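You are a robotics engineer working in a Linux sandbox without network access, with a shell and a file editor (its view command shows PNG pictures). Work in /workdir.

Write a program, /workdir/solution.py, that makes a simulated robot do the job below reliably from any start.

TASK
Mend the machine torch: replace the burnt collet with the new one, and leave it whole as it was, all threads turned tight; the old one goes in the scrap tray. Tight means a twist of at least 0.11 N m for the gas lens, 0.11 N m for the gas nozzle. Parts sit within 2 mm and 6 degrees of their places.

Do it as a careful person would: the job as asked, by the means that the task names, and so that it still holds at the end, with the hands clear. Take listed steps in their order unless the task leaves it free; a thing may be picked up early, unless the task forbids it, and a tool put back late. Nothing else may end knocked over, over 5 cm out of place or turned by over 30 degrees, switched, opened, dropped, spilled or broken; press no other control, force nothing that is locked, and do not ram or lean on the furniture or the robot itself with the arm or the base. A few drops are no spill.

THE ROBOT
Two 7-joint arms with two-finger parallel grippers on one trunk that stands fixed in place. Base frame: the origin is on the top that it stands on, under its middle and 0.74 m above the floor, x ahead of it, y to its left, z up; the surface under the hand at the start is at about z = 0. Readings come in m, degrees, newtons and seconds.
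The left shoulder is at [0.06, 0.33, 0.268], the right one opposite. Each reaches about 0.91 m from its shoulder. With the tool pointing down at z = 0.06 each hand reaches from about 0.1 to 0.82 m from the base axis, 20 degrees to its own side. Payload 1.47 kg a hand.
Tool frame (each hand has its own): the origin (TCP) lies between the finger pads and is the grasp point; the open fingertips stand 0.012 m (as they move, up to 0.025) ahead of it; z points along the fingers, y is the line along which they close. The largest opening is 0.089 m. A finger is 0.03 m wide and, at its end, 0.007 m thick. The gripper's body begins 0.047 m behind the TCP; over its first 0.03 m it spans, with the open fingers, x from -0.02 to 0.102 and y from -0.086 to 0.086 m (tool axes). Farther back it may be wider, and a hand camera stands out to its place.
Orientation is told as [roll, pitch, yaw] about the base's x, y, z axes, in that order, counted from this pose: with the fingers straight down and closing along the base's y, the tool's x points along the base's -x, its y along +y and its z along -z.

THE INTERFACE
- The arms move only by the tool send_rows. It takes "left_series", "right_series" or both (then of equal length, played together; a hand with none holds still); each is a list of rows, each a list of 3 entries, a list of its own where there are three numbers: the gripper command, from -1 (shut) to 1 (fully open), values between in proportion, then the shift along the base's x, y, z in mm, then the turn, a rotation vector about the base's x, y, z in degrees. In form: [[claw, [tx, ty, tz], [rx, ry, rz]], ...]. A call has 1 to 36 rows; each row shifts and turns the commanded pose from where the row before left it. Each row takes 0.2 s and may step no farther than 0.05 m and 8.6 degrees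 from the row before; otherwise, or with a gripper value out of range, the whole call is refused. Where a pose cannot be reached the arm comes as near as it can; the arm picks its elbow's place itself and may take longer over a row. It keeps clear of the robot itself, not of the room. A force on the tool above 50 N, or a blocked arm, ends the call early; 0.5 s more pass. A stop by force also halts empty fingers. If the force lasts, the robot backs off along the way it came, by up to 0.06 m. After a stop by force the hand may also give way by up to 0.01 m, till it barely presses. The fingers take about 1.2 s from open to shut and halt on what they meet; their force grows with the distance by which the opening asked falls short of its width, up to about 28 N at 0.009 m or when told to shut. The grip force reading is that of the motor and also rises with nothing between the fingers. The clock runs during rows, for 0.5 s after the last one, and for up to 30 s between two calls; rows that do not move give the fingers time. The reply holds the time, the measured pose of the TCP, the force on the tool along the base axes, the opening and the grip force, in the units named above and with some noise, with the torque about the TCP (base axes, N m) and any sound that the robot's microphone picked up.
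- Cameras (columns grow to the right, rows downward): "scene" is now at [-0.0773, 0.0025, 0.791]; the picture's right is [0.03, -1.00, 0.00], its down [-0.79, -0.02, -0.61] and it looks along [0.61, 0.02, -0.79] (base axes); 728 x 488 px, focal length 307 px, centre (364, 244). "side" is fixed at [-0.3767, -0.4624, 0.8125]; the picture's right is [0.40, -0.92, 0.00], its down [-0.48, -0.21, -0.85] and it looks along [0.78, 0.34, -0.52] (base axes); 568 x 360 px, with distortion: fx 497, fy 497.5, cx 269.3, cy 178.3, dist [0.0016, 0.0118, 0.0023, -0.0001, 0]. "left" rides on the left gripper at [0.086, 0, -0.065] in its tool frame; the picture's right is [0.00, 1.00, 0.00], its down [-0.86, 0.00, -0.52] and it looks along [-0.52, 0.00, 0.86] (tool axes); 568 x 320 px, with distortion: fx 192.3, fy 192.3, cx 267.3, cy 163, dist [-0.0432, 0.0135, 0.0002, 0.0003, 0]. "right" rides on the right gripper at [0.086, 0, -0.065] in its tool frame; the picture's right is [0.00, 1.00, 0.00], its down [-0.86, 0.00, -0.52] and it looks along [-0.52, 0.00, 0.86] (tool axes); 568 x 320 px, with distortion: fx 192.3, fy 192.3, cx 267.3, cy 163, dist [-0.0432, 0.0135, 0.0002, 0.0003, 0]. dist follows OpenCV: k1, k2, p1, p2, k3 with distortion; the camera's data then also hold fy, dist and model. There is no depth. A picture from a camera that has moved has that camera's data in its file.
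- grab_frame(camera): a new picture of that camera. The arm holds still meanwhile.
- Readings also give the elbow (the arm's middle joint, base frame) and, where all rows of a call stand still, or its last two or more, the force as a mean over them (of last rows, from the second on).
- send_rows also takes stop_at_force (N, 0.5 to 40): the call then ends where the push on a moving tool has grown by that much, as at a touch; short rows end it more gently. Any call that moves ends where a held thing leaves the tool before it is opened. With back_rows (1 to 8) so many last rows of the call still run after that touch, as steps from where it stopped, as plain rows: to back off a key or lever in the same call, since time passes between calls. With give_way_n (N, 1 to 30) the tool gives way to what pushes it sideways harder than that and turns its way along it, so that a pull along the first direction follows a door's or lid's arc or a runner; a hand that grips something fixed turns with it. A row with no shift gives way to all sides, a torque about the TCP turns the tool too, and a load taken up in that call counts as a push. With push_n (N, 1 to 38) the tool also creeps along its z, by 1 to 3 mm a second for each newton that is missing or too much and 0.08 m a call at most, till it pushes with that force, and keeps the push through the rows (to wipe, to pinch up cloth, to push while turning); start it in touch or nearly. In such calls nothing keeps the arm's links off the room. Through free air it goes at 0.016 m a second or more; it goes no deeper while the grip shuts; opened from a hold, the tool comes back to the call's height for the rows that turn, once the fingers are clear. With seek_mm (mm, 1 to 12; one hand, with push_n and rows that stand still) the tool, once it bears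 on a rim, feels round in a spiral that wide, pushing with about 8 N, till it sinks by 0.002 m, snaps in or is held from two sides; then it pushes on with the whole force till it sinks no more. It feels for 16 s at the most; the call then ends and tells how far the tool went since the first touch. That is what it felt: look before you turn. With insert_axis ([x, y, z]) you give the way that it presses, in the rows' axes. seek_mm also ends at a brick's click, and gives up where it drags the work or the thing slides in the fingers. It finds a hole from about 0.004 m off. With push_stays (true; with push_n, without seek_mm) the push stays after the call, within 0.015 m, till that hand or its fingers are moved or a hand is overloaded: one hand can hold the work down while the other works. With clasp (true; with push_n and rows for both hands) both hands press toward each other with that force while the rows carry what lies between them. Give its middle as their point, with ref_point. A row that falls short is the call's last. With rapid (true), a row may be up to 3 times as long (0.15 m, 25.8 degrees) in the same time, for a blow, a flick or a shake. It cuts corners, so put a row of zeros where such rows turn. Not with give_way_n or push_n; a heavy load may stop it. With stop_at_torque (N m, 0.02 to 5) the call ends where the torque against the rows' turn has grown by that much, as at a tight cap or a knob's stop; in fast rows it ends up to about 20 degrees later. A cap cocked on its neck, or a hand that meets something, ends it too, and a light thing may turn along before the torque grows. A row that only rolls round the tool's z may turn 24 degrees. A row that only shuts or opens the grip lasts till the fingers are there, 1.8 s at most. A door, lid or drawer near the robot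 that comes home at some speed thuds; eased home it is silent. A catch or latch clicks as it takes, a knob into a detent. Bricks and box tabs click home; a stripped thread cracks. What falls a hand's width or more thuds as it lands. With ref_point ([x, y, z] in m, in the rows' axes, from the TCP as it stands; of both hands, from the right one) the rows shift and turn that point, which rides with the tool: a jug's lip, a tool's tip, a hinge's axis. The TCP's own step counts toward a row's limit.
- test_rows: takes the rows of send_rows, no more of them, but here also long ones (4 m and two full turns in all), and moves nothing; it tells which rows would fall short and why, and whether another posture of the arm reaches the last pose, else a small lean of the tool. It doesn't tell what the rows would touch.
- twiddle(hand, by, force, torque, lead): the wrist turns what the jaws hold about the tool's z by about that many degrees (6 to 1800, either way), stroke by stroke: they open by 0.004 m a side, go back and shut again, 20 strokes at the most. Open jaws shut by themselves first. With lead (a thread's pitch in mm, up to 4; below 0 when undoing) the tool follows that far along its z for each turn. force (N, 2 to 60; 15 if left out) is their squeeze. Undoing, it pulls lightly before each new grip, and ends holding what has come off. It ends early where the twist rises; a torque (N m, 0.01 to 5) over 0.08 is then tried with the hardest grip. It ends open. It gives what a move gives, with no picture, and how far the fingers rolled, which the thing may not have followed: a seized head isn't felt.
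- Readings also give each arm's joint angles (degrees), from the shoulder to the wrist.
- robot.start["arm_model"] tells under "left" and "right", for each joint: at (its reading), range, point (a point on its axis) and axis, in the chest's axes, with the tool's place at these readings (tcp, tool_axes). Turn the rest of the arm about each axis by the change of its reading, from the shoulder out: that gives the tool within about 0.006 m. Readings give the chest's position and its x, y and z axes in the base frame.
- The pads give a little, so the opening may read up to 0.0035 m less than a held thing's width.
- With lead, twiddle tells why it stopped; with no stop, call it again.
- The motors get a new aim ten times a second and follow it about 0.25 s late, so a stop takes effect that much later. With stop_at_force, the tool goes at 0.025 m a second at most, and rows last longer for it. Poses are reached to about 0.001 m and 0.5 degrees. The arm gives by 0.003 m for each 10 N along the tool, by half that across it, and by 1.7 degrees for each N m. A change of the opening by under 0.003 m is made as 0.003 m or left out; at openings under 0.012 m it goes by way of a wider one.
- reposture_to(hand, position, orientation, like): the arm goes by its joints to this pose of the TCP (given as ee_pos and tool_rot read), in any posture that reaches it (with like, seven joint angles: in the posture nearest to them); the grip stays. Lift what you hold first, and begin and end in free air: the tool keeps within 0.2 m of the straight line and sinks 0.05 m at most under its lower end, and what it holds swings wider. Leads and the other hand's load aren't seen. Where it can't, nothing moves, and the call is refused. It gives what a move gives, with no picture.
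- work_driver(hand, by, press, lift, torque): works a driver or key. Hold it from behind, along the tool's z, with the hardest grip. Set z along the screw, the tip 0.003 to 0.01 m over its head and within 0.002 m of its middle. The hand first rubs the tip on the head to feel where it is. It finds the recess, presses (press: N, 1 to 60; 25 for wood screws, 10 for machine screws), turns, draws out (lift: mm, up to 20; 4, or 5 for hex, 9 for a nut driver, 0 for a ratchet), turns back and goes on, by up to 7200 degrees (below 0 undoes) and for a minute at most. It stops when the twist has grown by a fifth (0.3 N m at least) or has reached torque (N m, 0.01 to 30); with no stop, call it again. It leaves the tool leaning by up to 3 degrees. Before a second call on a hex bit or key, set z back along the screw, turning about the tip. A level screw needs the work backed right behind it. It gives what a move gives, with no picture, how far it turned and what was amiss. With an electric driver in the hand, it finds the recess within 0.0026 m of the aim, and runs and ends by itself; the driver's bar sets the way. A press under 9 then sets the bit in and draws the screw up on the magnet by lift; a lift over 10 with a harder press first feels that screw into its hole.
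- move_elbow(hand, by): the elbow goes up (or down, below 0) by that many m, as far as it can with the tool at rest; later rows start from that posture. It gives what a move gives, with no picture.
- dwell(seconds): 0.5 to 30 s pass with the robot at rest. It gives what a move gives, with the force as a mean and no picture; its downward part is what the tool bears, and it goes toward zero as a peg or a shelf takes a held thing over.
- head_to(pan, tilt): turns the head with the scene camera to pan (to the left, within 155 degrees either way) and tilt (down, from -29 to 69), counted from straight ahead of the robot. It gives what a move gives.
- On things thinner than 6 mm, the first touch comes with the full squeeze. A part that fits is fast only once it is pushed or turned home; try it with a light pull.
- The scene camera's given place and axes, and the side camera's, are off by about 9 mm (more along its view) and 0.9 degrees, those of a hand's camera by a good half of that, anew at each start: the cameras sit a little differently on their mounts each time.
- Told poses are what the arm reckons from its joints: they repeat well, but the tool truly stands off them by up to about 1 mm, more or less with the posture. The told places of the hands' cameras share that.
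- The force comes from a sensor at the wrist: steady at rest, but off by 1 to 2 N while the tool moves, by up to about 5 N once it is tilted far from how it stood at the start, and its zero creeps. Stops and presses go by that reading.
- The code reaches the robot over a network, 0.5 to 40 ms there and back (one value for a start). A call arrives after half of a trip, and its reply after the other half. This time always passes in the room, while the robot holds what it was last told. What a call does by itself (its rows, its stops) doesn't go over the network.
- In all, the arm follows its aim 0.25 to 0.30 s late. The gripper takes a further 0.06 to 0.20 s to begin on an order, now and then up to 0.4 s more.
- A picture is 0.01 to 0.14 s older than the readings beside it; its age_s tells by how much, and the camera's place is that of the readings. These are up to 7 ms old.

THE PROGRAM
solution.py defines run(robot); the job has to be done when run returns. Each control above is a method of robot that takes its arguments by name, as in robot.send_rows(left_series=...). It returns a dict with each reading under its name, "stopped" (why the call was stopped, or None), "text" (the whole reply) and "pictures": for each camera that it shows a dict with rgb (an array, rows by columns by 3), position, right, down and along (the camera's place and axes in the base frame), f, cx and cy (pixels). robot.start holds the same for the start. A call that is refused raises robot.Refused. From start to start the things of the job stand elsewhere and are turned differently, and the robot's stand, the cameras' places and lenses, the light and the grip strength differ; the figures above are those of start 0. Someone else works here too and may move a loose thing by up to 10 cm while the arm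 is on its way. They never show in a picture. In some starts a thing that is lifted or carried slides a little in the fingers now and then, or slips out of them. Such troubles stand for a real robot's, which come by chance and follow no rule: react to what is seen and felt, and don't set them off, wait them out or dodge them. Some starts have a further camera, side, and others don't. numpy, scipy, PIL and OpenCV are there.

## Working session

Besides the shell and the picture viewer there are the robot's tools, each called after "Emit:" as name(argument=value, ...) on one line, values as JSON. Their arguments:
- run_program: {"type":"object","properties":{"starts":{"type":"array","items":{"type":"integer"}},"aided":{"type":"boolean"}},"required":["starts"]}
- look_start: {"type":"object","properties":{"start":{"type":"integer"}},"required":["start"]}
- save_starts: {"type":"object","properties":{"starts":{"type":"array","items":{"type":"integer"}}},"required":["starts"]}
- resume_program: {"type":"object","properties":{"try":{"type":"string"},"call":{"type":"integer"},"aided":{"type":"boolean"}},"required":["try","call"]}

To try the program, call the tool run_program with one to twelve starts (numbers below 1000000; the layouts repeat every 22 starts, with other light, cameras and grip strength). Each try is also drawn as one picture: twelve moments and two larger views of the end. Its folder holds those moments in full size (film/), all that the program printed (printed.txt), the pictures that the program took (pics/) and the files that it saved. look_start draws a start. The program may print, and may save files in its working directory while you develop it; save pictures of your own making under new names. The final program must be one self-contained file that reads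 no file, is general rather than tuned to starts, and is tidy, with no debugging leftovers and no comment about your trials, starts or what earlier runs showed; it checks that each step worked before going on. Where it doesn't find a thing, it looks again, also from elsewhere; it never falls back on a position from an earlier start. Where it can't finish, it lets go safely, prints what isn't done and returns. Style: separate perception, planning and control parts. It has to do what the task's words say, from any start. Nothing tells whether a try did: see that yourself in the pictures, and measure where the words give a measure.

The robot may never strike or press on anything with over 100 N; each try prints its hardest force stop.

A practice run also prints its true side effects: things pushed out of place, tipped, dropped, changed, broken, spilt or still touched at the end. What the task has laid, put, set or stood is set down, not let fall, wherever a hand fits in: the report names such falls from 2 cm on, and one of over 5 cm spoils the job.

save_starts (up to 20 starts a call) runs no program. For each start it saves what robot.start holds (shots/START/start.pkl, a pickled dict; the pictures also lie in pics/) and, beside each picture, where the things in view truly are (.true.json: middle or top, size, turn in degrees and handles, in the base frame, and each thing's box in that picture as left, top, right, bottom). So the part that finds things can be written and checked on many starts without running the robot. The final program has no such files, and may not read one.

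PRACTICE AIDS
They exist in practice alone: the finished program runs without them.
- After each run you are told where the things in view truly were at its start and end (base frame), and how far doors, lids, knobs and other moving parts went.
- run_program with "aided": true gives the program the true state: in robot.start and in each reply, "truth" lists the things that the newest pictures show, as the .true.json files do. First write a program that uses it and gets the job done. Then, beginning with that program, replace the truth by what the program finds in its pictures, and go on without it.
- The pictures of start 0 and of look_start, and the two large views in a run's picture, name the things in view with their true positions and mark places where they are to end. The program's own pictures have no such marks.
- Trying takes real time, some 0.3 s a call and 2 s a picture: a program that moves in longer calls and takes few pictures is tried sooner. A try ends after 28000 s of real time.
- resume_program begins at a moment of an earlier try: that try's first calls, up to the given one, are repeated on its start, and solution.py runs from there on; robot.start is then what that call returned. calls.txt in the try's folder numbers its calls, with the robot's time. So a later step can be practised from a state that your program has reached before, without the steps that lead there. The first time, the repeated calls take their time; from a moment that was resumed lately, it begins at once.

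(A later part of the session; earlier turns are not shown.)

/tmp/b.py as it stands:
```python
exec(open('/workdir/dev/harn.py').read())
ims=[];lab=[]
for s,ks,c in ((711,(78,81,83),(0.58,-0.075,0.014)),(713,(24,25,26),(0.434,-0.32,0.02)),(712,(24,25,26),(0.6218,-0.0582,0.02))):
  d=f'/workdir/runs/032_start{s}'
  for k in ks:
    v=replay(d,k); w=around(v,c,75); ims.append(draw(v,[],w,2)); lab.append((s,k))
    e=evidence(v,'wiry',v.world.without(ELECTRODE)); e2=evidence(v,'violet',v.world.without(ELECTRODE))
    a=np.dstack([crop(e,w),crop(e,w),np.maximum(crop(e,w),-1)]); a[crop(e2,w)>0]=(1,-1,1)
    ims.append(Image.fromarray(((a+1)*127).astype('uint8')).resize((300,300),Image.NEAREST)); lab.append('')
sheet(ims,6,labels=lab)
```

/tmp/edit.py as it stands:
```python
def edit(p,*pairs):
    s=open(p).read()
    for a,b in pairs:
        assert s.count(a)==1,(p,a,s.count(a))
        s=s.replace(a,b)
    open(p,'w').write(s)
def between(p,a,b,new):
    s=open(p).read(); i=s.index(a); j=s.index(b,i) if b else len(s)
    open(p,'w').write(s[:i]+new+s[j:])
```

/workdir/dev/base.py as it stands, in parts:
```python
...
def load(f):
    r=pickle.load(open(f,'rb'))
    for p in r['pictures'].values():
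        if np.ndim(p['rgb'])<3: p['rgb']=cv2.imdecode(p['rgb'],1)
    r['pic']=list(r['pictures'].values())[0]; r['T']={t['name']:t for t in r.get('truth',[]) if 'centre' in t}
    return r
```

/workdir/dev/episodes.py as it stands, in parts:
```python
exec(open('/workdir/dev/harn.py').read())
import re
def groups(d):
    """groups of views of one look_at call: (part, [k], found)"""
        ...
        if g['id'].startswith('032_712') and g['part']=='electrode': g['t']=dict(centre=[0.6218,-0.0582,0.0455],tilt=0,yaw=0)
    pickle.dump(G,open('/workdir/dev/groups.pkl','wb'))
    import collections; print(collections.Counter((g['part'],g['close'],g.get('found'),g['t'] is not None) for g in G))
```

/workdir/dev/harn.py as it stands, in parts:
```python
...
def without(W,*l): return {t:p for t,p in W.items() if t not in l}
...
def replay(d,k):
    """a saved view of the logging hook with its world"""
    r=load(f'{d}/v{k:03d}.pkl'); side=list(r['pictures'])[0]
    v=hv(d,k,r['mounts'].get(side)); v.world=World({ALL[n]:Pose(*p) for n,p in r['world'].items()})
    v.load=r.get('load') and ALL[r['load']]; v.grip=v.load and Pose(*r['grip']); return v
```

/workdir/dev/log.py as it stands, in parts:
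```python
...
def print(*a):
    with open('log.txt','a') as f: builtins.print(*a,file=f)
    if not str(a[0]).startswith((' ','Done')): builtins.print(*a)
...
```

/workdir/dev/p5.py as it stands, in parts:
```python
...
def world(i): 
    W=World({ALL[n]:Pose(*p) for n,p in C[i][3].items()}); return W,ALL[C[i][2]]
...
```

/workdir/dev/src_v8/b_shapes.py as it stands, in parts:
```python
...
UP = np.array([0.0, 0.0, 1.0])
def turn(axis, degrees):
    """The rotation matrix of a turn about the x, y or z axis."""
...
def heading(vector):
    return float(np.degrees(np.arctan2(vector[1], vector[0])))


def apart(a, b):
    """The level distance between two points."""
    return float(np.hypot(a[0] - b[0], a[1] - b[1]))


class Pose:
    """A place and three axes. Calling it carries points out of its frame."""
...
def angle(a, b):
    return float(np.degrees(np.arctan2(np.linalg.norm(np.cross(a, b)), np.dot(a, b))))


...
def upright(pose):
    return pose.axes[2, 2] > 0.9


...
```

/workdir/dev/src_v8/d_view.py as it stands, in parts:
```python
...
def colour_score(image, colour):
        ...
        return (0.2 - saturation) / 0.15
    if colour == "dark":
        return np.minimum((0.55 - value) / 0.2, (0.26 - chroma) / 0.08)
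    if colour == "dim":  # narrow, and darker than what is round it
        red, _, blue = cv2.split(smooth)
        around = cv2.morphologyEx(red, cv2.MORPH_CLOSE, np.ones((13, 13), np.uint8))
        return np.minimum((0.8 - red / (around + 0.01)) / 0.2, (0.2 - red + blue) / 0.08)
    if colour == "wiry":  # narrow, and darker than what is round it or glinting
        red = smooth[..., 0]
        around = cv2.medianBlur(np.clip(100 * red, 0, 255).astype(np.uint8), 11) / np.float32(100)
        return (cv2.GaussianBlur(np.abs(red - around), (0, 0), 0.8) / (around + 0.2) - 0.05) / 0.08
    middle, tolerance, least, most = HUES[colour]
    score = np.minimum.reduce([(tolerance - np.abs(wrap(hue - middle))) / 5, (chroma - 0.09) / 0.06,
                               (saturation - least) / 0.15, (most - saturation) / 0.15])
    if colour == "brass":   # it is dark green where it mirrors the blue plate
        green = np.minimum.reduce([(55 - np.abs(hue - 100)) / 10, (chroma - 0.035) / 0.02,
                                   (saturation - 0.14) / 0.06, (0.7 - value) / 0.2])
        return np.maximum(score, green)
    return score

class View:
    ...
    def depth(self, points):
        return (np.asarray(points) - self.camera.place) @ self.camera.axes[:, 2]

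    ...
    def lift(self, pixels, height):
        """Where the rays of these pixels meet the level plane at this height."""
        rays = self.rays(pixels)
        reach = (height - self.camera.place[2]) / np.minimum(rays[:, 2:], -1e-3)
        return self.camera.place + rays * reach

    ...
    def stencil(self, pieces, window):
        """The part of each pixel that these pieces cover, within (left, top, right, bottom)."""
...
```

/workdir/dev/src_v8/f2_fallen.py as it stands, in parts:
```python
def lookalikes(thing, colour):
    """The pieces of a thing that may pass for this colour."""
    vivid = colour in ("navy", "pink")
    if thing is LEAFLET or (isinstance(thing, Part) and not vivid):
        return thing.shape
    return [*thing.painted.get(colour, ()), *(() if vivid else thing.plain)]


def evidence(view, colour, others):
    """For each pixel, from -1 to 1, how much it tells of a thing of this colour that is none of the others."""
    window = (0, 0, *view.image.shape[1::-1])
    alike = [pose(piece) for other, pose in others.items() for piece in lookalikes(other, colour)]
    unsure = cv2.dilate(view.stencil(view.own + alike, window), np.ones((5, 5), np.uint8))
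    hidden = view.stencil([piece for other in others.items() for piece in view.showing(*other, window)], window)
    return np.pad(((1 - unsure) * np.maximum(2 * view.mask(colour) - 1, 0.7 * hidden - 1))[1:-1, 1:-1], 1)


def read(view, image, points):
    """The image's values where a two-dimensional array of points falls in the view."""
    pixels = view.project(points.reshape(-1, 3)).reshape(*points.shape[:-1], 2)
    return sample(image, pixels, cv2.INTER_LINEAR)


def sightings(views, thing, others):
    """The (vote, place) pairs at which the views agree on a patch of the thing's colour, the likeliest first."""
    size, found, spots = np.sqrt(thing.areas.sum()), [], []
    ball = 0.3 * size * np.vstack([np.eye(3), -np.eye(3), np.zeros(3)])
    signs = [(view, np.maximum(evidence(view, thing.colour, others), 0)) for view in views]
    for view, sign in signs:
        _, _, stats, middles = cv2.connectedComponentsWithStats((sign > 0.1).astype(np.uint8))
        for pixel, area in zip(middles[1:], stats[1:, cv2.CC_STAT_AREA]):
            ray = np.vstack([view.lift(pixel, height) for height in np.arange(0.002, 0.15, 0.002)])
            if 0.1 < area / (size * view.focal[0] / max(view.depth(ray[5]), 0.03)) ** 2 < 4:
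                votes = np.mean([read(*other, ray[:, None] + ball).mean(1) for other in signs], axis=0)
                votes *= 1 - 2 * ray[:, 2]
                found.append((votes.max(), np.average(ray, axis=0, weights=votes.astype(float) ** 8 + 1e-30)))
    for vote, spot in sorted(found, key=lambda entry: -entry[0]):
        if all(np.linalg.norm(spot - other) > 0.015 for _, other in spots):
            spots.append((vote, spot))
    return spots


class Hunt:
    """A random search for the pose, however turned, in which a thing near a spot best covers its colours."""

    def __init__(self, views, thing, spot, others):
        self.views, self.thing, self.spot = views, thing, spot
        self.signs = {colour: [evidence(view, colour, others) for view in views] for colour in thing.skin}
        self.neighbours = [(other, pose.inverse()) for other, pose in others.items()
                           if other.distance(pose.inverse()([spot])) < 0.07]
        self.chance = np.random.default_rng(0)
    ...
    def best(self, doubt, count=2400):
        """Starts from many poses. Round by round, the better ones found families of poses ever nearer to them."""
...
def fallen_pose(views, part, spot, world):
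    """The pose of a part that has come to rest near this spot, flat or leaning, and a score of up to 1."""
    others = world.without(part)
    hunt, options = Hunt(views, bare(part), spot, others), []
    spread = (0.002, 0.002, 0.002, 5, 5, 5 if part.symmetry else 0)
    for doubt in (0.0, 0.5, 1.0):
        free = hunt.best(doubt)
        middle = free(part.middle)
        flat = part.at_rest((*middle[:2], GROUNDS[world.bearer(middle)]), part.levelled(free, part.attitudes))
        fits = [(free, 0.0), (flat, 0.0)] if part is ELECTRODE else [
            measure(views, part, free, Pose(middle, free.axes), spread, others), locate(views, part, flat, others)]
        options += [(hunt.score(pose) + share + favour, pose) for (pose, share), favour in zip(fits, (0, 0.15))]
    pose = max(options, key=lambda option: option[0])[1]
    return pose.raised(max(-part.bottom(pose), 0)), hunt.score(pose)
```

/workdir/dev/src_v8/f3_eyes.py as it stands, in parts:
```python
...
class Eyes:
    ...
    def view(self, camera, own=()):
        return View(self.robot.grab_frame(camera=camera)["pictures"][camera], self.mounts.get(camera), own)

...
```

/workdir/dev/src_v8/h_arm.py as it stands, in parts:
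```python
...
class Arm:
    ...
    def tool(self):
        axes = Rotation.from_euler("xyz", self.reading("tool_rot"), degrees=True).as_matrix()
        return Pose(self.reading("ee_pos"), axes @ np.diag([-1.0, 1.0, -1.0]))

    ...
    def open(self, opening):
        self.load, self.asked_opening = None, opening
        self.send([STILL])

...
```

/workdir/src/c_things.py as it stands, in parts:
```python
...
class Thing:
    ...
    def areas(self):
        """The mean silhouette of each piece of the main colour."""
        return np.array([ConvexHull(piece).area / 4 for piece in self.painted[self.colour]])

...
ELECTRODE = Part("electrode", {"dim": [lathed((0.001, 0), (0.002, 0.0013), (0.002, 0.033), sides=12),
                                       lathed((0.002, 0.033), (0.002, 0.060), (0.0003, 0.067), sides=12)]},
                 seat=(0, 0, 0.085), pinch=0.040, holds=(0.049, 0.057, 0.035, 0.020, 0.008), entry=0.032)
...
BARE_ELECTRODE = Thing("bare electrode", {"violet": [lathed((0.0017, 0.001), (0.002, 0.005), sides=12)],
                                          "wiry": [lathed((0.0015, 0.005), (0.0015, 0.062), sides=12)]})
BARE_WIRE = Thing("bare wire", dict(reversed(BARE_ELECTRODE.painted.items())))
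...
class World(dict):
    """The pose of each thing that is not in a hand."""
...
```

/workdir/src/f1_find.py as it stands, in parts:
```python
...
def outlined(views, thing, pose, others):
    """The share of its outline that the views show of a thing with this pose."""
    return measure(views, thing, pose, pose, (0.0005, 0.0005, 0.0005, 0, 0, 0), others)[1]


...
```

View /tmp/m.png

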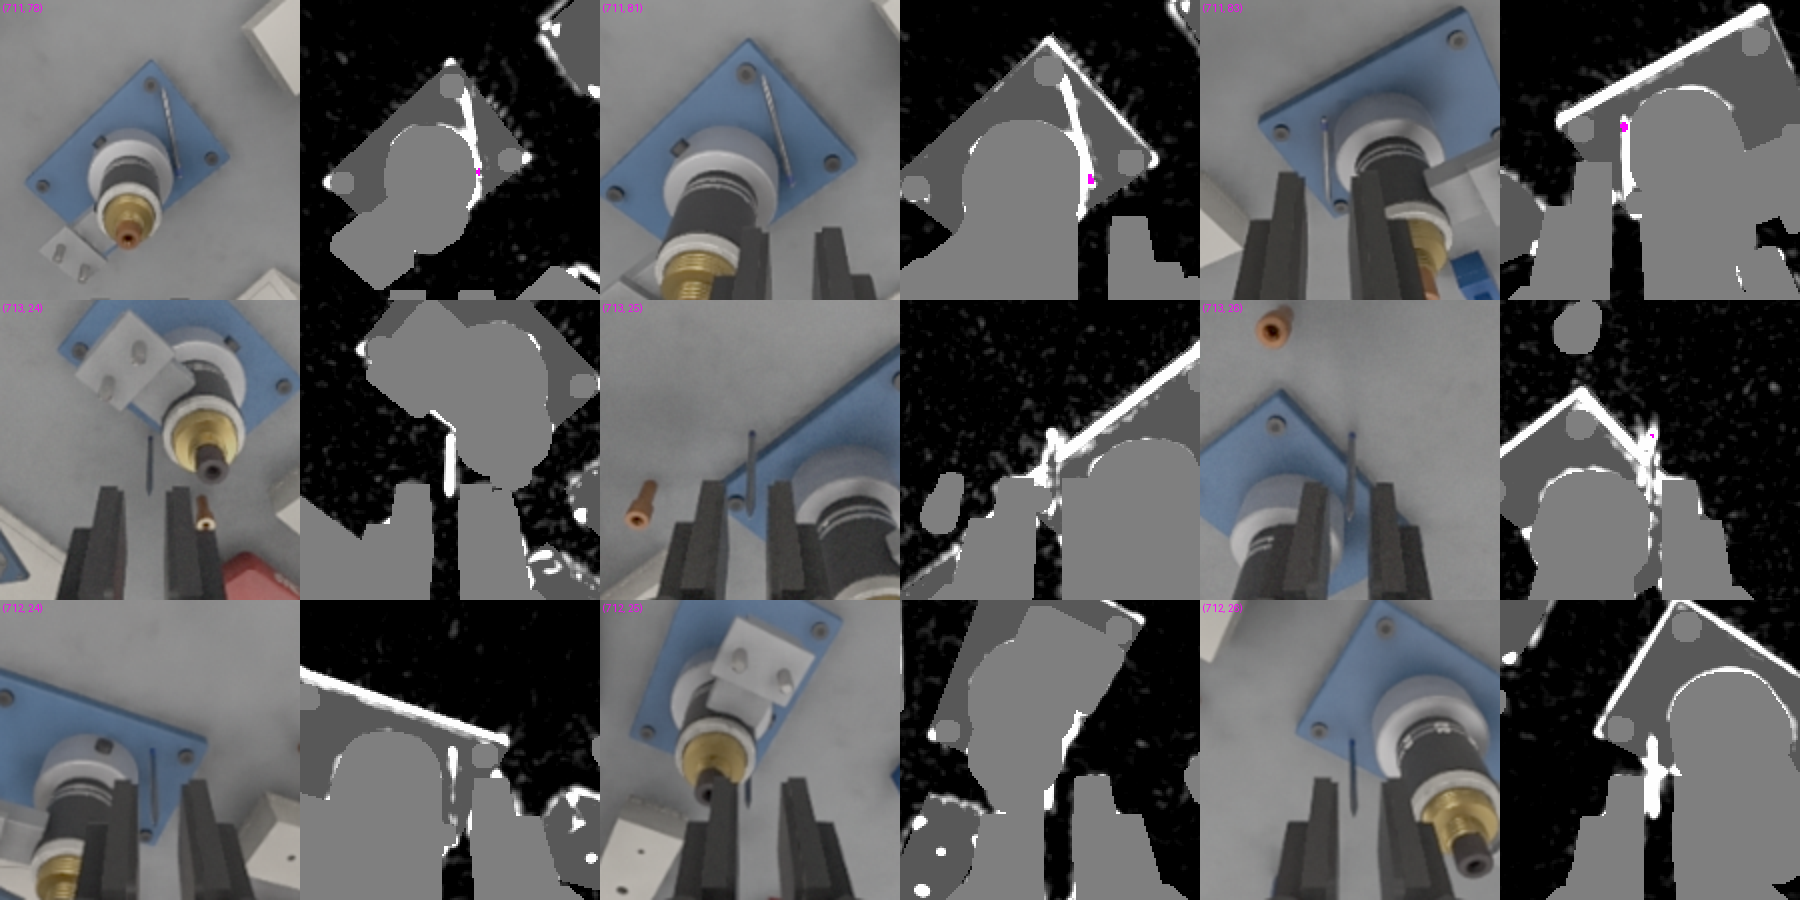

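```bash
cd /workdir && grep -n "bare(" src/*.py && cat > /tmp/e.py <<'E'
exec(open('/workdir/dev/edit.py').read())
edit('src/d_view.py',
('''        red = smooth[..., 0]
        around = cv2.medianBlur(np.clip(100 * red, 0, 255).astype(np.uint8), 11) / np.float32(100)
        return (cv2.GaussianBlur(np.abs(red - around), (0, 0), 0.8) / (around + 0.2) - 0.05) / 0.08
''','''        around = cv2.medianBlur(np.clip(100 * smooth, 0, 255).astype(np.uint8), 11) / np.float32(100)
        return ((cv2.GaussianBlur(np.abs(smooth - around), (0, 0), 0.8) / (around + 0.2)).max(2) - 0.06) / 0.08
'''))
edit('src/f2_fallen.py',
('''    return [*thing.painted.get(colour, ()), *(() if vivid else thing.plain)]
''','''    marks = [flat for flats in thing.marks.values() for flat in flats] if colour == "wiry" else []
    return [*thing.painted.get(colour, ()), *(() if vivid else thing.plain), *marks]


def flanks(view, things, window):
    """Where the view shows the sides of these things and not their tops."""
    pieces = [pose(piece) for thing, pose in things.items() for piece in thing.painted[thing.colour]]
    tops = [piece[piece[:, 2] > piece[:, 2].max() - 0.0005] for piece in pieces]
    return np.max([view.stencil([piece], window) - view.stencil([top], window) for piece, top in zip(pieces, tops)], 0)
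'''),
('''    unsure = cv2.dilate(view.stencil(view.own + alike, window), np.ones((5, 5), np.uint8))
''','''    unsure = np.maximum(view.stencil(view.own + alike, window), flanks(view, others, window) if colour == "wiry" else 0)
    unsure = cv2.dilate(unsure, np.ones((5, 5), np.uint8))
'''))
E
python3 /tmp/e.py; python3 /tmp/b.py; OMP_NUM_THREADS=1 python3 /tmp/a.py > /tmp/o.txt; grep close /tmp/o.txt | grep -E "False|z 0.014"
```

```text
src/f2_fallen.py:90:def bare(part):
src/f2_fallen.py:98:    hunt, options = Hunt(views, bare(part), spot, others), []
src/f3_eyes.py:79:        spots += [spot for vote, spot in sightings(views, bare(part), self.world.without(part))
src/f3_eyes.py:92:        for place in [place for vote, place in sightings(views, bare(part), others)
src/f3_eyes.py:110:        thing = thing if upright(pose) else bare(thing)
027_501/21 close False n3 far 0.07 z 0.006 tilt 90 | rank 0 vote (0.99, 27) others [] | rank 0 vote (0.99, 27) others [0.84, 0.54, 0.49]
027_505/47 close False n3 far 0.04 z 0.009 tilt 78 | rank 0 vote (0.15, 30) others [] | rank 0 vote (0.43, 34) others [0.19, 0.15, 0.05]
028_600/33 close False n3 far 0.04 z 0.002 tilt 90 | rank None vote None others [0.33] | rank 0 vote (0.58, 27) others [0.33, 0.33, 0.1]
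030_703/72 close False n3 far 0.07 z 0.014 tilt 90 | rank None vote None others [0.33] | rank 0 vote (0.51, 12) others [0.38, 0.37, 0.34]
030_703/75 close True n3 far 0.02 z 0.014 tilt 90 | rank 0 vote (0.65, 28) others [] | rank 0 vote (0.62, 23) others [0.26, 0.24, 0.23]
030_708/38 close True n3 far 0.06 z 0.014 tilt 90 | rank 0 vote (0.65, 27) others [] | rank None vote None others [0.42, 0.16, 0.1]
030_708/45 close True n3 far 0.06 z 0.014 tilt 90 | rank 0 vote (0.65, 27) others [] | rank None vote None others [0.53, 0.25, 0.18]
032_711/68 close False n3 far 0.04 z 0.014 tilt 90 | rank 0 vote (0.32, 36) others [] | rank 0 vote (0.65, 10) others [0.35, 0.1]
032_711/71 close True n3 far 0.03 z 0.014 tilt 90 | rank 0 vote (0.53, 27) others [] | rank 0 vote (0.65, 12) others [0.42]
032_711/78 close False n3 far 0.07 z 0.014 tilt 90 | rank 0 vote (0.31, 27) others [] | rank 0 vote (0.99, 16) others [0.42, 0.4, 0.33]
032_711/81 close False n3 far 0.03 z 0.014 tilt 90 | rank 0 vote (0.47, 27) others [] | rank 0 vote (0.96, 19) others [0.51, 0.27, 0.17]
032_712/21 close False n3 far 0.04 z 0.0455 tilt 0 | rank None vote None others [] | rank 0 vote (0.6, 18) others [0.44, 0.15, 0.13]
032_712/24 close False n3 far 0.00 z 0.0455 tilt 0 | rank None vote None others [] | rank 0 vote (0.86, 24) others [0.02]
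032_713/24 close False n3 far 0.00 z 0.034 tilt 0 | rank 0 vote (0.03, 22) others [] | rank 0 vote (0.88, 13) others [0.49, 0.48, 0.12]
```

View /tmp/m.png

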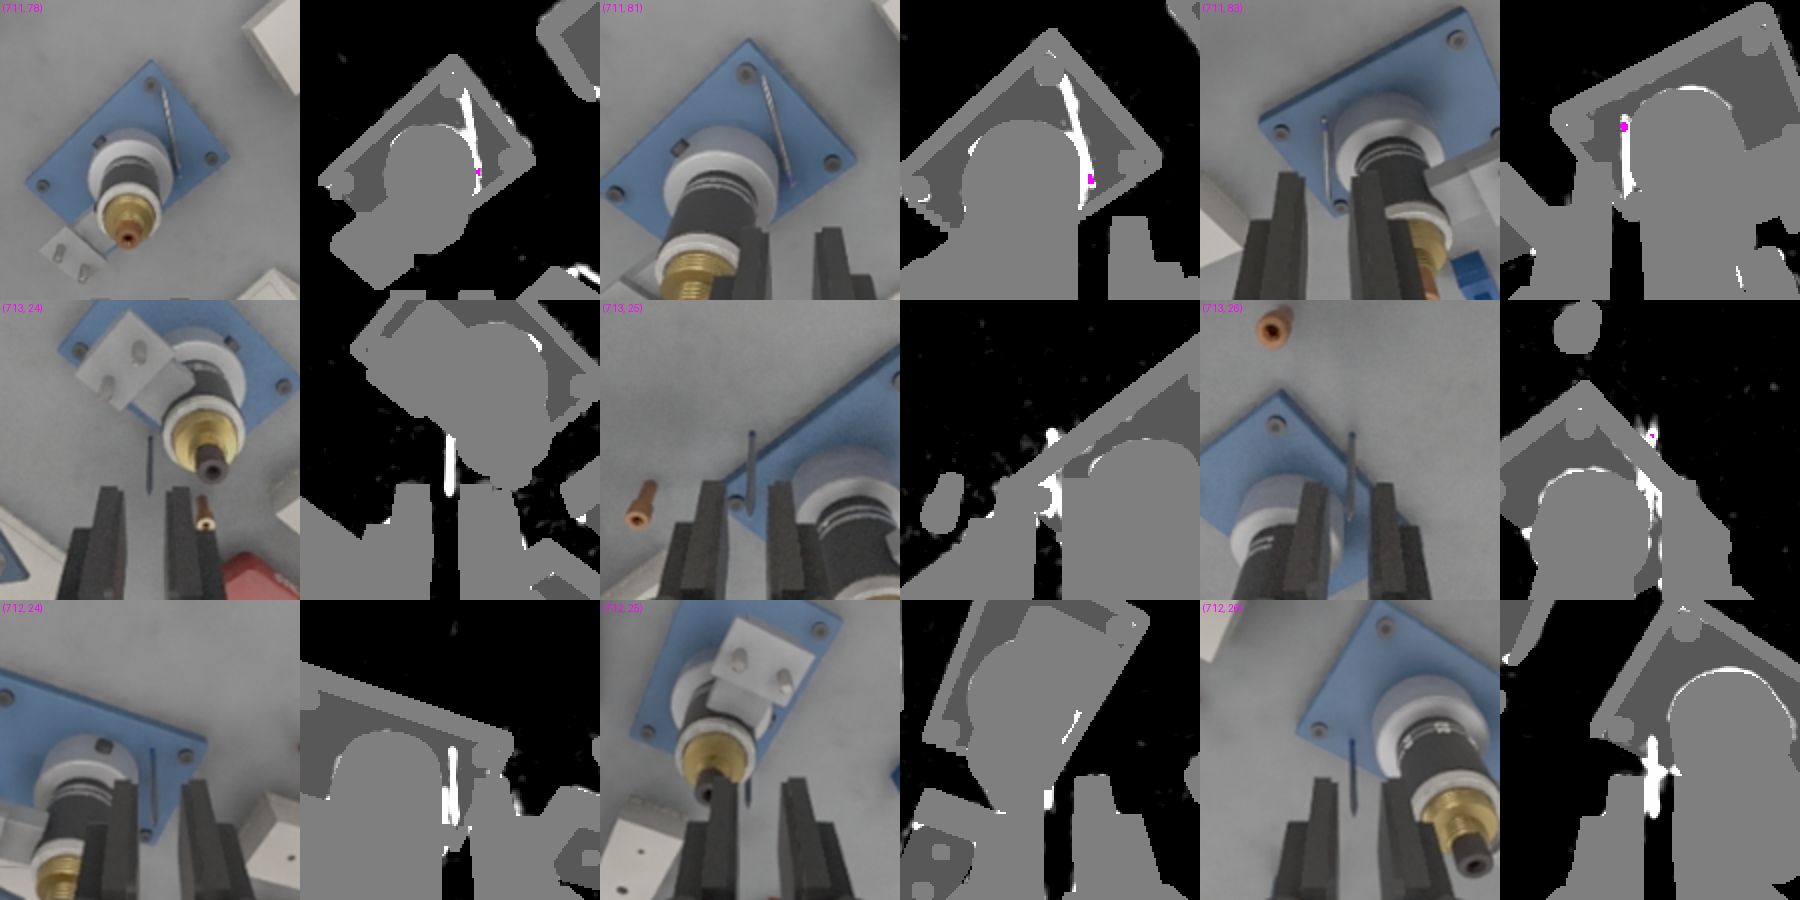

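```bash
cd /workdir && cat > /tmp/e.py <<'E'
exec(open('/workdir/dev/edit.py').read())
between('src/f2_fallen.py','def sightings(','class Hunt:','''def guises(part):
    """The ways in which the part may catch the eye when all of it is in the open, the surest first."""
    return (BARE_ELECTRODE, BARE_WIRE) if part is ELECTRODE else (part,)


def sightings(views, thing, others):
    """The (vote, place) pairs at which the views agree on a patch of the thing's colour, the likeliest first."""
    size, found, spots = np.sqrt(thing.areas.sum()), [], []
    sides = np.ptp(np.vstack(thing.painted[thing.colour]), axis=0)
    ball = 0.3 * min(size, 1.5 * sides.min()) * np.vstack([np.eye(3), -np.eye(3), np.zeros(3)])
    signs = [(view, np.maximum(evidence(view, thing.colour, others), 0)) for view in views]
    for view, sign in signs:
        _, _, stats, middles = cv2.connectedComponentsWithStats((sign > 0.1).astype(np.uint8))
        for pixel, (_, _, width, height, area) in zip(middles[1:], stats[1:]):
            ray = np.vstack([view.lift(pixel, level) for level in np.arange(0.002, 0.15, 0.002)])
            scale = view.focal[0] / max(view.depth(ray[5]), 0.03)
            if 0.1 < area / (size * scale) ** 2 < 4 and np.hypot(width, height) > 0.25 * sides.max() * scale:
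                votes = np.mean([read(*other, ray[:, None] + ball).mean(1) for other in signs], axis=0)
                votes *= 1 - 2 * ray[:, 2]
                found.append((votes.max(), np.average(ray, axis=0, weights=votes.astype(float) ** 8 + 1e-30)))
    for vote, spot in sorted(found, key=lambda entry: -entry[0]):
        if all(np.linalg.norm(spot - other) > 0.015 for _, other in spots):
            spots.append((vote, spot))
    return spots


''')
edit('src/f2_fallen.py',
('''def bare(part):
    """The part as it looks when all of it is in the open."""
    return BARE_ELECTRODE if part is ELECTRODE else part


def fallen_pose(views, part, spot, world):''','''def fallen_pose(views, part, guise, spot, world):'''),
('Hunt(views, bare(part), spot, others)','Hunt(views, guise, spot, others)'),
('''        free = hunt.best(doubt)
''','''        free = hunt.best(doubt)
        if part is ELECTRODE and free.axes[2, 2] < -0.7:    # it can't stand on its point
            free = free * Pose((0, 0, part.height), turn("y", 180))
'''))
edit('src/f3_eyes.py',
('''        spots += [spot for vote, spot in sightings(views, bare(part), self.world.without(part))
                  if vote > 0.2 and apart(spot, centre) < 0.35][:5]
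''','''        for guise in guises(part):
            spots += [spot for vote, spot in sightings(views, guise, self.world.without(part))
                      if vote > (0.4 if guise is BARE_WIRE else 0.2) and apart(spot, centre) < 0.35][:4]
'''),
('''        for place in [place for vote, place in sightings(views, bare(part), others)
                      if vote > 0.5 and apart(place, spot) < 0.1][:3]:
            pose, score = fallen_pose(views, part, place, self.world)
            if score > 0.2 and (part is ELECTRODE or outlined(views, part, pose, others) > 0.33):
                yield pose
''','''        for guise in guises(part):
            for place in [place for vote, place in sightings(views, guise, others)
                          if vote > 0.5 and apart(place, spot) < 0.1][:3]:
                pose, score = fallen_pose(views, part, guise, place, self.world)
                if score > 0.2 and (part is ELECTRODE or outlined(views, part, pose, others) > 0.33):
                    yield pose
'''),
('thing if upright(pose) else bare(thing)','thing if upright(pose) else guises(thing)[0]'))
E
python3 /tmp/e.py; cat > dev/t4.py <<'E'
exec(open('/workdir/dev/harn.py').read())
from multiprocessing import Pool
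cv2.setNumThreads(1)
G=[g for g in pickle.load(open('/workdir/dev/groups.pkl','rb')) if g['part']=='electrode' and g['t'] and g['close']]
def one(g):
    vs=[replay(g['d'],k) for k in g['ks']]; W=World(vs[0].world.without(ELECTRODE)); c=np.array(g['t']['centre'])
    v=vs[len(vs)//2]; z=v.tool.place[2]; spot=v.tool.place-v.tool.axes[:,0]*(0.6*z-0.047)
    far=apart(spot,c)
    txt=f"{g['id']} {g.get('found')} n{len(vs)} far {far:.2f} z {c[2]} tilt {g['t']['tilt']}"
    if len(vs)<2: return None
    for guise in guises(ELECTRODE):
        txt+=' |'
        if guise is BARE_ELECTRODE and 'wire' in sys.argv: continue
        for vote,place in [(vote,place) for vote, place in sightings(vs, guise, dict(W)) if vote > 0.5 and apart(place, spot) < 0.1][:3]:
            pose,score=fallen_pose(vs,ELECTRODE,guise,place,W)
            txt+=f" v{vote:.2f} s{score:.2f} err {np.round(1000*(pose((0,0,0.0335))-c))} lean {angle(pose.axes[:,2],UP):.0f} yaw {heading(pose.axes[:,2]):.0f};"
            if guise is BARE_ELECTRODE and score>0.2: break
    return txt
seen={}; sel=[]
for g in G:
    key=(g['id'][:7],tuple(np.round(np.array(g['t']['centre'])/0.03)),g['found']); seen[key]=seen.get(key,0)+1
    if seen[key]<=(1 if g['found'] else 6) and g['t']['centre'][2]>-0.1: sel.append(g)
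print(len(sel),flush=True)
with Pool(2) as p:
    for t in p.imap(one,sel):
        if t: print(t,flush=True)
E
OMP_NUM_THREADS=1 timeout 560 python3 dev/t4.py > /tmp/t4.txt; cat /tmp/t4.txt
```

```text
91
027_501/21 False n3 far 0.07 z 0.006 tilt 90 | v0.99 s0.84 err [-2. -2.  0.] lean 90 yaw -129; | v0.99 s0.53 err [4. 5. 0.] lean 90 yaw 49; v0.98 s0.84 err [-2. -2.  0.] lean 90 yaw -130; v0.88 s0.84 err [-2. -2.  0.] lean 90 yaw -129;
027_501/24 False n3 far 0.26 z 0.006 tilt 90 | |
027_501/30 False n3 far 0.27 z 0.006 tilt 90 | |
027_501/36 False n3 far 0.16 z 0.006 tilt 90 | | v0.57 s-0.17 err [85. 13. 28.] lean 0 yaw 22;
027_501/39 False n3 far 0.22 z 0.006 tilt 90 | | v0.54 s-0.04 err [221.  60.  40.] lean 0 yaw -0;
027_501/45 False n3 far 0.13 z 0.006 tilt 90 | | v0.55 s0.54 err [21. 23. 29.] lean 15 yaw 31;
027_501/57 True n3 far 0.30 z 0.006 tilt 90 | |
027_502/47 False n3 far 0.08 z 0.002 tilt 90 | v0.88 s0.11 err [-50. -15.   0.] lean 90 yaw 172; | v0.68 s0.12 err [-26. -24.  31.] lean 15 yaw -134;
027_502/50 False n3 far 0.21 z 0.002 tilt 90 | |
027_502/53 False n3 far 0.07 z 0.002 tilt 90 | v0.66 s0.19 err [ 0. -0.  0.] lean 90 yaw 41; | v0.57 s0.26 err [ 3. -6.  9.] lean 73 yaw 28;
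027_502/56 True n3 far 0.17 z 0.002 tilt 90 | |
027_502/70 False n3 far 0.21 z 0.002 tilt 90 | |
027_502/92 True n3 far 0.03 z 0.002 tilt 90 | v0.99 s0.78 err [1. 2. 0.] lean 90 yaw 72; | v0.78 s0.45 err [-1. -3.  0.] lean 90 yaw -108; v0.65 s0.79 err [1. 2. 0.] lean 90 yaw 72;
027_504/47 True n3 far 0.02 z 0.002 tilt 90 | v0.99 s0.83 err [0. 1. 0.] lean 90 yaw -30; | v0.96 s0.66 err [-1.  9. 16.] lean 60 yaw -14; v0.89 s0.83 err [0. 1. 0.] lean 90 yaw -30; v0.79 s0.84 err [-0.  1.  0.] lean 90 yaw -30;
027_504/61 True n3 far 0.11 z 0.002 tilt 90 | v0.66 s0.52 err [ 0. -1.  0.] lean 90 yaw -31; | v0.66 s0.35 err [-121.  133.   34.] lean 4 yaw -93; v0.66 s0.36 err [-120.  131.   54.] lean 15 yaw -164;
027_504/88 True n3 far 0.03 z 0.002 tilt 90 | v1.00 s0.70 err [1. 1. 0.] lean 90 yaw -30; | v0.80 s0.70 err [1. 1. 0.] lean 90 yaw -30; v0.67 s0.20 err [10. -4.  0.] lean 90 yaw 150; v0.59 s0.29 err [-8. -2. 18.] lean 56 yaw -45;
027_505/47 False n3 far 0.04 z 0.009 tilt 78 | | v0.57 s0.05 err [-3.  0. -2.] lean 102 yaw 167; v0.56 s-0.06 err [-19.  13.  21.] lean 27 yaw 4;
027_505/50 False n3 far 0.15 z 0.009 tilt 78 | |
027_505/53 False n3 far 0.18 z 0.009 tilt 78 | | v0.66 s0.24 err [ -1. 226.  -7.] lean 90 yaw -11;
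027_505/56 False n3 far 0.05 z 0.009 tilt 78 | |
027_505/59 False n3 far 0.13 z 0.009 tilt 78 | | v0.57 s0.03 err [ 83. -33.  36.] lean 0 yaw -10;
027_505/67 False n3 far 0.29 z 0.009 tilt 78 | |
027_505/97 True n3 far 0.08 z 0.009 tilt 78 | v0.62 s0.24 err [ 1. -1. -2.] lean 81 yaw -14; |
027_505/105 False n3 far 0.33 z 0.002 tilt 90 | |
027_505/108 True n3 far 0.03 z 0.002 tilt 90 | v1.00 s0.56 err [-1.  1.  0.] lean 90 yaw 135; | v0.68 s0.58 err [-1.  1.  0.] lean 90 yaw 135;
027_505/122 False n3 far 0.10 z 0.002 tilt 90 | v1.00 s0.72 err [0. 1. 0.] lean 90 yaw 119; | v0.98 s0.43 err [ 4. -6.  0.] lean 90 yaw -61;
027_505/125 True n3 far 0.03 z 0.002 tilt 90 | v1.00 s0.60 err [0. 2. 0.] lean 90 yaw 120; | v0.72 s0.62 err [0. 1. 0.] lean 90 yaw 119; v0.71 s0.21 err [ 4. -6.  0.] lean 90 yaw -61;
027_505/153 False n3 far 0.10 z 0.002 tilt 90 | v1.00 s0.70 err [1. 1. 0.] lean 90 yaw 119; | v0.90 s0.43 err [ 5. -5.  0.] lean 90 yaw -61; v0.66 s0.70 err [1. 1. 0.] lean 90 yaw 119;
027_506/56 True n3 far 0.09 z 0.002 tilt 90 | |
027_507/28 False n3 far 0.12 z 0.014 tilt 90 | |
027_507/35 False n3 far 0.12 z 0.014 tilt 90 | |
027_507/42 False n3 far 0.12 z 0.014 tilt 90 | |
027_507/49 False n3 far 0.12 z 0.014 tilt 90 | |
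027_507/56 False n3 far 0.12 z 0.014 tilt 90 | |
027_507/63 False n3 far 0.12 z 0.014 tilt 90 | |
027_510/36 True n3 far 0.04 z 0.032 tilt 90 | v0.93 s0.79 err [-3.  1.  0.] lean 90 yaw 176; | v0.94 s0.48 err [9. 0. 0.] lean 90 yaw 176; v0.94 s0.80 err [-4.  1.  0.] lean 90 yaw 175; v0.52 s0.35 err [ 6. 70.  2.] lean 85 yaw -2;
027_510/44 True n3 far 0.02 z 0.002 tilt 90 | v1.00 s0.75 err [-4.  1.  0.] lean 90 yaw 170; | v0.88 s0.76 err [-4.  1.  0.] lean 90 yaw 170;
027_510/52 True n3 far 0.03 z 0.002 tilt 90 | v1.00 s0.90 err [ 0. -1.  0.] lean 90 yaw -41; | v0.79 s0.91 err [ 1. -2.  0.] lean 90 yaw -41;
028_600/33 False n3 far 0.04 z 0.002 tilt 90 | | v0.58 s0.14 err [ 18. -12.   6.] lean 102 yaw 137;
028_600/36 True n3 far 0.04 z 0.002 tilt 90 | v0.66 s0.47 err [2. 0. 0.] lean 90 yaw -46; | v0.86 s0.47 err [2. 0. 0.] lean 90 yaw -46; v0.63 s0.47 err [1. 1. 0.] lean 90 yaw -46; v0.61 s0.07 err [-29. -12.  32.] lean 123 yaw -148;
028_600/44 True n3 far 0.03 z 0.002 tilt 90 | v1.00 s0.74 err [ 2. -0.  0.] lean 90 yaw -46; | v1.00 s0.30 err [-3.  5.  0.] lean 90 yaw -46; v0.78 s0.59 err [ 4. -3.  0.] lean 90 yaw -46; v0.68 s0.74 err [ 2. -0.  0.] lean 90 yaw -46;
028_600/51 True n3 far 0.03 z 0.002 tilt 90 | v1.00 s0.61 err [ 2. -0.  0.] lean 90 yaw -50; | v0.78 s0.61 err [ 2. -0.  0.] lean 90 yaw -50; v0.62 s0.23 err [-4.  7.  0.] lean 90 yaw 130; v0.62 s0.61 err [ 2. -0.  0.] lean 90 yaw -50;
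029_616/33 True n3 far 0.02 z 0.04 tilt 5 | | v0.88 s0.15 err [ 3.  2. 24.] lean 0 yaw -49;
029_617/33 True n3 far 0.02 z 0.04 tilt 0 | | v0.88 s0.13 err [-1.  1. 24.] lean 0 yaw -94;
029_618/49 True n3 far 0.02 z 0.04 tilt 0 | | v0.88 s0.22 err [-1.  3. 23.] lean 16 yaw 85;
030_702/51 True n3 far 0.12 z 0.002 tilt 90 | |
030_702/59 True n3 far 0.03 z 0.002 tilt 90 | v1.00 s0.86 err [1. 0. 0.] lean 90 yaw -54; | v0.89 s0.87 err [1. 0. 0.] lean 90 yaw -54;
030_702/78 True n3 far 0.03 z 0.002 tilt 90 | v0.99 s0.94 err [2. 1. 0.] lean 90 yaw -29; | v0.92 s0.94 err [2. 1. 0.] lean 90 yaw -29;
030_703/72 False n3 far 0.07 z 0.014 tilt 90 | | v0.51 s0.36 err [-1.  1.  0.] lean 90 yaw 174;
030_703/75 True n3 far 0.02 z 0.014 tilt 90 | v0.65 s0.48 err [-2.  1.  0.] lean 90 yaw 175; | v0.64 s0.24 err [-17.   1.   0.] lean 90 yaw -6; v0.62 s0.30 err [ 9. -0.  0.] lean 90 yaw 0;
030_703/86 True n3 far 0.12 z 0.002 tilt 90 | | v0.76 s-0.04 err [-105.  103.   32.] lean 37 yaw -12;
030_703/94 True n3 far 0.02 z 0.002 tilt 90 | v1.00 s0.58 err [-1.  2.  0.] lean 90 yaw 164; | v0.99 s0.05 err [8. 1. 0.] lean 90 yaw 162; v0.64 s0.59 err [-2.  2.  0.] lean 90 yaw 164;
030_703/108 True n3 far 0.03 z 0.002 tilt 90 | v1.00 s0.87 err [-0.  2.  0.] lean 90 yaw 117; | v0.99 s0.87 err [-0.  2.  0.] lean 90 yaw 118;
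030_705/31 False n3 far 0.09 z 0.002 tilt 90 | |
030_705/34 True n3 far 0.02 z 0.002 tilt 90 | v0.66 s0.50 err [-2.  2.  0.] lean 90 yaw 176; | v0.58 s0.51 err [-3.  2.  0.] lean 90 yaw 177; v0.54 s0.36 err [-1.  5.  6.] lean 82 yaw 173; v0.52 s0.13 err [-6.  3.  0.] lean 90 yaw -1;
030_705/41 True n2 far 0.02 z 0.002 tilt 90 | v1.00 s0.92 err [1. 0. 0.] lean 90 yaw -35; | v0.94 s0.91 err [1. 0. 0.] lean 90 yaw -35;
030_708/38 True n3 far 0.06 z 0.014 tilt 90 | v0.65 s0.14 err [3. 1. 0.] lean 90 yaw 5; |
030_708/64 True n2 far 0.03 z 0.002 tilt 90 | v1.00 s0.80 err [ 1. -0.  0.] lean 90 yaw -29; | v0.76 s0.80 err [ 1. -0.  0.] lean 90 yaw -28;
032_701/39 True n3 far 0.04 z 0.002 tilt 90 | v0.66 s0.28 err [1. 0. 0.] lean 90 yaw -2; |
032_704/78 True n3 far 0.13 z 0.002 tilt 90 | |
```

```bash
cd /workdir && sed -e "s/^print(len(sel).*/sel=[g for g in sel if g['id'][:6]=='032_71' or g['id'][:7] in('032_705','032_707')]; print(len(sel))/" dev/t4.py > /tmp/t4b.py && OMP_NUM_THREADS=1 timeout 560 python3 /tmp/t4b.py
```

```text
30
032_705/33 True n3 far 0.05 z 0.002 tilt 90 | v0.66 s0.29 err [1. 4. 0.] lean 90 yaw 88; | v0.61 s-0.11 err [-55.   6.  30.] lean 34 yaw -4; v0.57 s0.05 err [55. 10. 12.] lean 90 yaw 33;
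032_705/39 True n3 far 0.09 z 0.002 tilt 90 | v1.00 s0.82 err [1. 1. 0.] lean 90 yaw 94; | v0.77 s0.82 err [1. 1. 0.] lean 90 yaw 94;
032_705/57 True n3 far 0.03 z 0.002 tilt 90 | v0.99 s0.78 err [-1.  4.  0.] lean 90 yaw 109; | v0.95 s0.78 err [-1.  4.  0.] lean 90 yaw 109;
032_707/92 True n3 far 0.13 z 0.002 tilt 90 | |
032_707/103 True n3 far 0.03 z 0.002 tilt 90 | v0.99 s0.83 err [1. 1. 0.] lean 90 yaw -53; | v0.86 s0.83 err [1. 1. 0.] lean 90 yaw -53;
032_707/117 True n3 far 0.03 z 0.002 tilt 90 | v1.00 s0.84 err [ 2. -1.  0.] lean 90 yaw -58; | v0.88 s0.84 err [ 1. -1.  0.] lean 90 yaw -58;
032_707/144 True n3 far 0.02 z 0.04 tilt 3 | | v0.88 s0.13 err [ 1.  1. 24.] lean 0 yaw -13; v0.56 s0.28 err [-27.  78.   2.] lean 17 yaw -162;
032_710/54 True n3 far 0.12 z 0.002 tilt 90 | v0.99 s0.73 err [2. 1. 0.] lean 90 yaw -27; |
032_710/62 True n3 far 0.03 z 0.002 tilt 90 | v1.00 s0.72 err [ 1. -1.  0.] lean 90 yaw -56; | v0.99 s0.30 err [-4.  6.  0.] lean 90 yaw 124; v0.96 s0.17 err [ 6. -8.  0.] lean 90 yaw 123; v0.72 s0.73 err [ 1. -1.  0.] lean 90 yaw -56;
032_710/76 True n3 far 0.03 z 0.002 tilt 90 | v0.99 s0.71 err [ 1. -1.  0.] lean 90 yaw -58; | v0.82 s0.16 err [ 5. -7.  0.] lean 90 yaw -58; v0.65 s0.72 err [ 1. -1.  0.] lean 90 yaw -58;
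032_711/68 False n3 far 0.04 z 0.014 tilt 90 | | v0.65 s0.42 err [-1. -1.  0.] lean 90 yaw -120; v0.51 s0.19 err [11. 17.  0.] lean 90 yaw -124;
032_711/71 True n3 far 0.03 z 0.014 tilt 90 | v0.53 s0.47 err [-1. -2.  0.] lean 90 yaw -121; | v0.65 s0.47 err [-1. -2.  0.] lean 90 yaw -120; v0.64 s0.34 err [5. 8. 0.] lean 90 yaw 58;
032_711/78 False n3 far 0.07 z 0.014 tilt 90 | | v0.99 s0.54 err [-1. -3.  0.] lean 90 yaw -119; v0.63 s0.52 err [-1. -4.  0.] lean 90 yaw -119; v0.58 s0.46 err [4. 4. 0.] lean 90 yaw -118;
032_711/81 False n3 far 0.03 z 0.014 tilt 90 | | v0.96 s0.60 err [-1. -3.  0.] lean 90 yaw -119; v0.66 s0.61 err [-0. -3.  0.] lean 90 yaw -119; v0.51 s-0.08 err [ 45. -35.  32.] lean 0 yaw 105;
032_711/87 False n3 far 0.12 z 0.014 tilt 90 | |
032_711/92 False n2 far 0.20 z 0.014 tilt 90 | | v0.54 s0.00 err [ 26. 150.  20.] lean 0 yaw 108;
032_711/96 False n2 far 0.19 z 0.014 tilt 90 | | v0.59 s0.14 err [ 16. 152.  19.] lean 7 yaw -121;
032_711/101 False n3 far 0.12 z 0.014 tilt 90 | | v0.58 s0.23 err [-140.   82.   10.] lean 80 yaw -2;
032_712/21 False n3 far 0.04 z 0.0455 tilt 0 | | v0.64 s0.36 err [-1.  1.  0.] lean 0 yaw -113; v0.60 s0.36 err [-1.  2.  0.] lean 0 yaw -30;
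032_712/24 False n3 far 0.00 z 0.0455 tilt 0 | | v0.86 s0.52 err [-1.  2.  0.] lean 0 yaw 156; v0.60 s0.51 err [-2.  3.  0.] lean 0 yaw -58;
032_712/30 False n3 far 0.08 z 0.0455 tilt 0 | | v0.87 s0.53 err [-2.  3.  0.] lean 0 yaw -6; v0.61 s0.52 err [-2.  2.  0.] lean 0 yaw -89;
032_712/36 False n3 far 0.10 z 0.0455 tilt 0 | | v0.61 s0.11 err [ 12.   1. -32.] lean 90 yaw -2;
032_712/42 False n3 far 0.17 z 0.0455 tilt 0 | | v0.60 s-0.10 err [-97.  29.  -4.] lean 129 yaw -76; v0.54 s-0.15 err [-126.   38.   18.] lean 0 yaw 88;
032_712/48 False n3 far 0.13 z 0.0455 tilt 0 | | v0.53 s0.31 err [-165.  116.  -15.] lean 93 yaw -0;
032_713/21 False n3 far 0.11 z 0.034 tilt 0 | |
032_713/24 False n3 far 0.00 z 0.034 tilt 0 | | v0.96 s0.31 err [ 0. -1. -1.] lean 0 yaw -84; v0.88 s0.38 err [ 0. -9.  7.] lean 20 yaw 80; v0.57 s0.29 err [ 1. -1. -1.] lean 0 yaw -92;
032_713/30 False n3 far 0.14 z 0.034 tilt 0 | |
032_713/35 False n2 far 0.17 z 0.034 tilt 0 | | v0.62 s0.14 err [ 74. 202.   5.] lean 105 yaw -142; v0.61 s0.41 err [115.  79.  11.] lean 109 yaw -63; v0.56 s-0.10 err [ 79. 227.  -1.] lean 18 yaw 133;
032_713/40 False n3 far 0.17 z 0.034 tilt 0 | | v0.67 s0.33 err [-108.  143.  -12.] lean 131 yaw 147; v0.63 s0.46 err [-132.  170.   -7.] lean 96 yaw 138; v0.59 s0.40 err [-123.  230.   -5.] lean 88 yaw -136;
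032_713/46 False n3 far 0.15 z 0.034 tilt 0 | |
```

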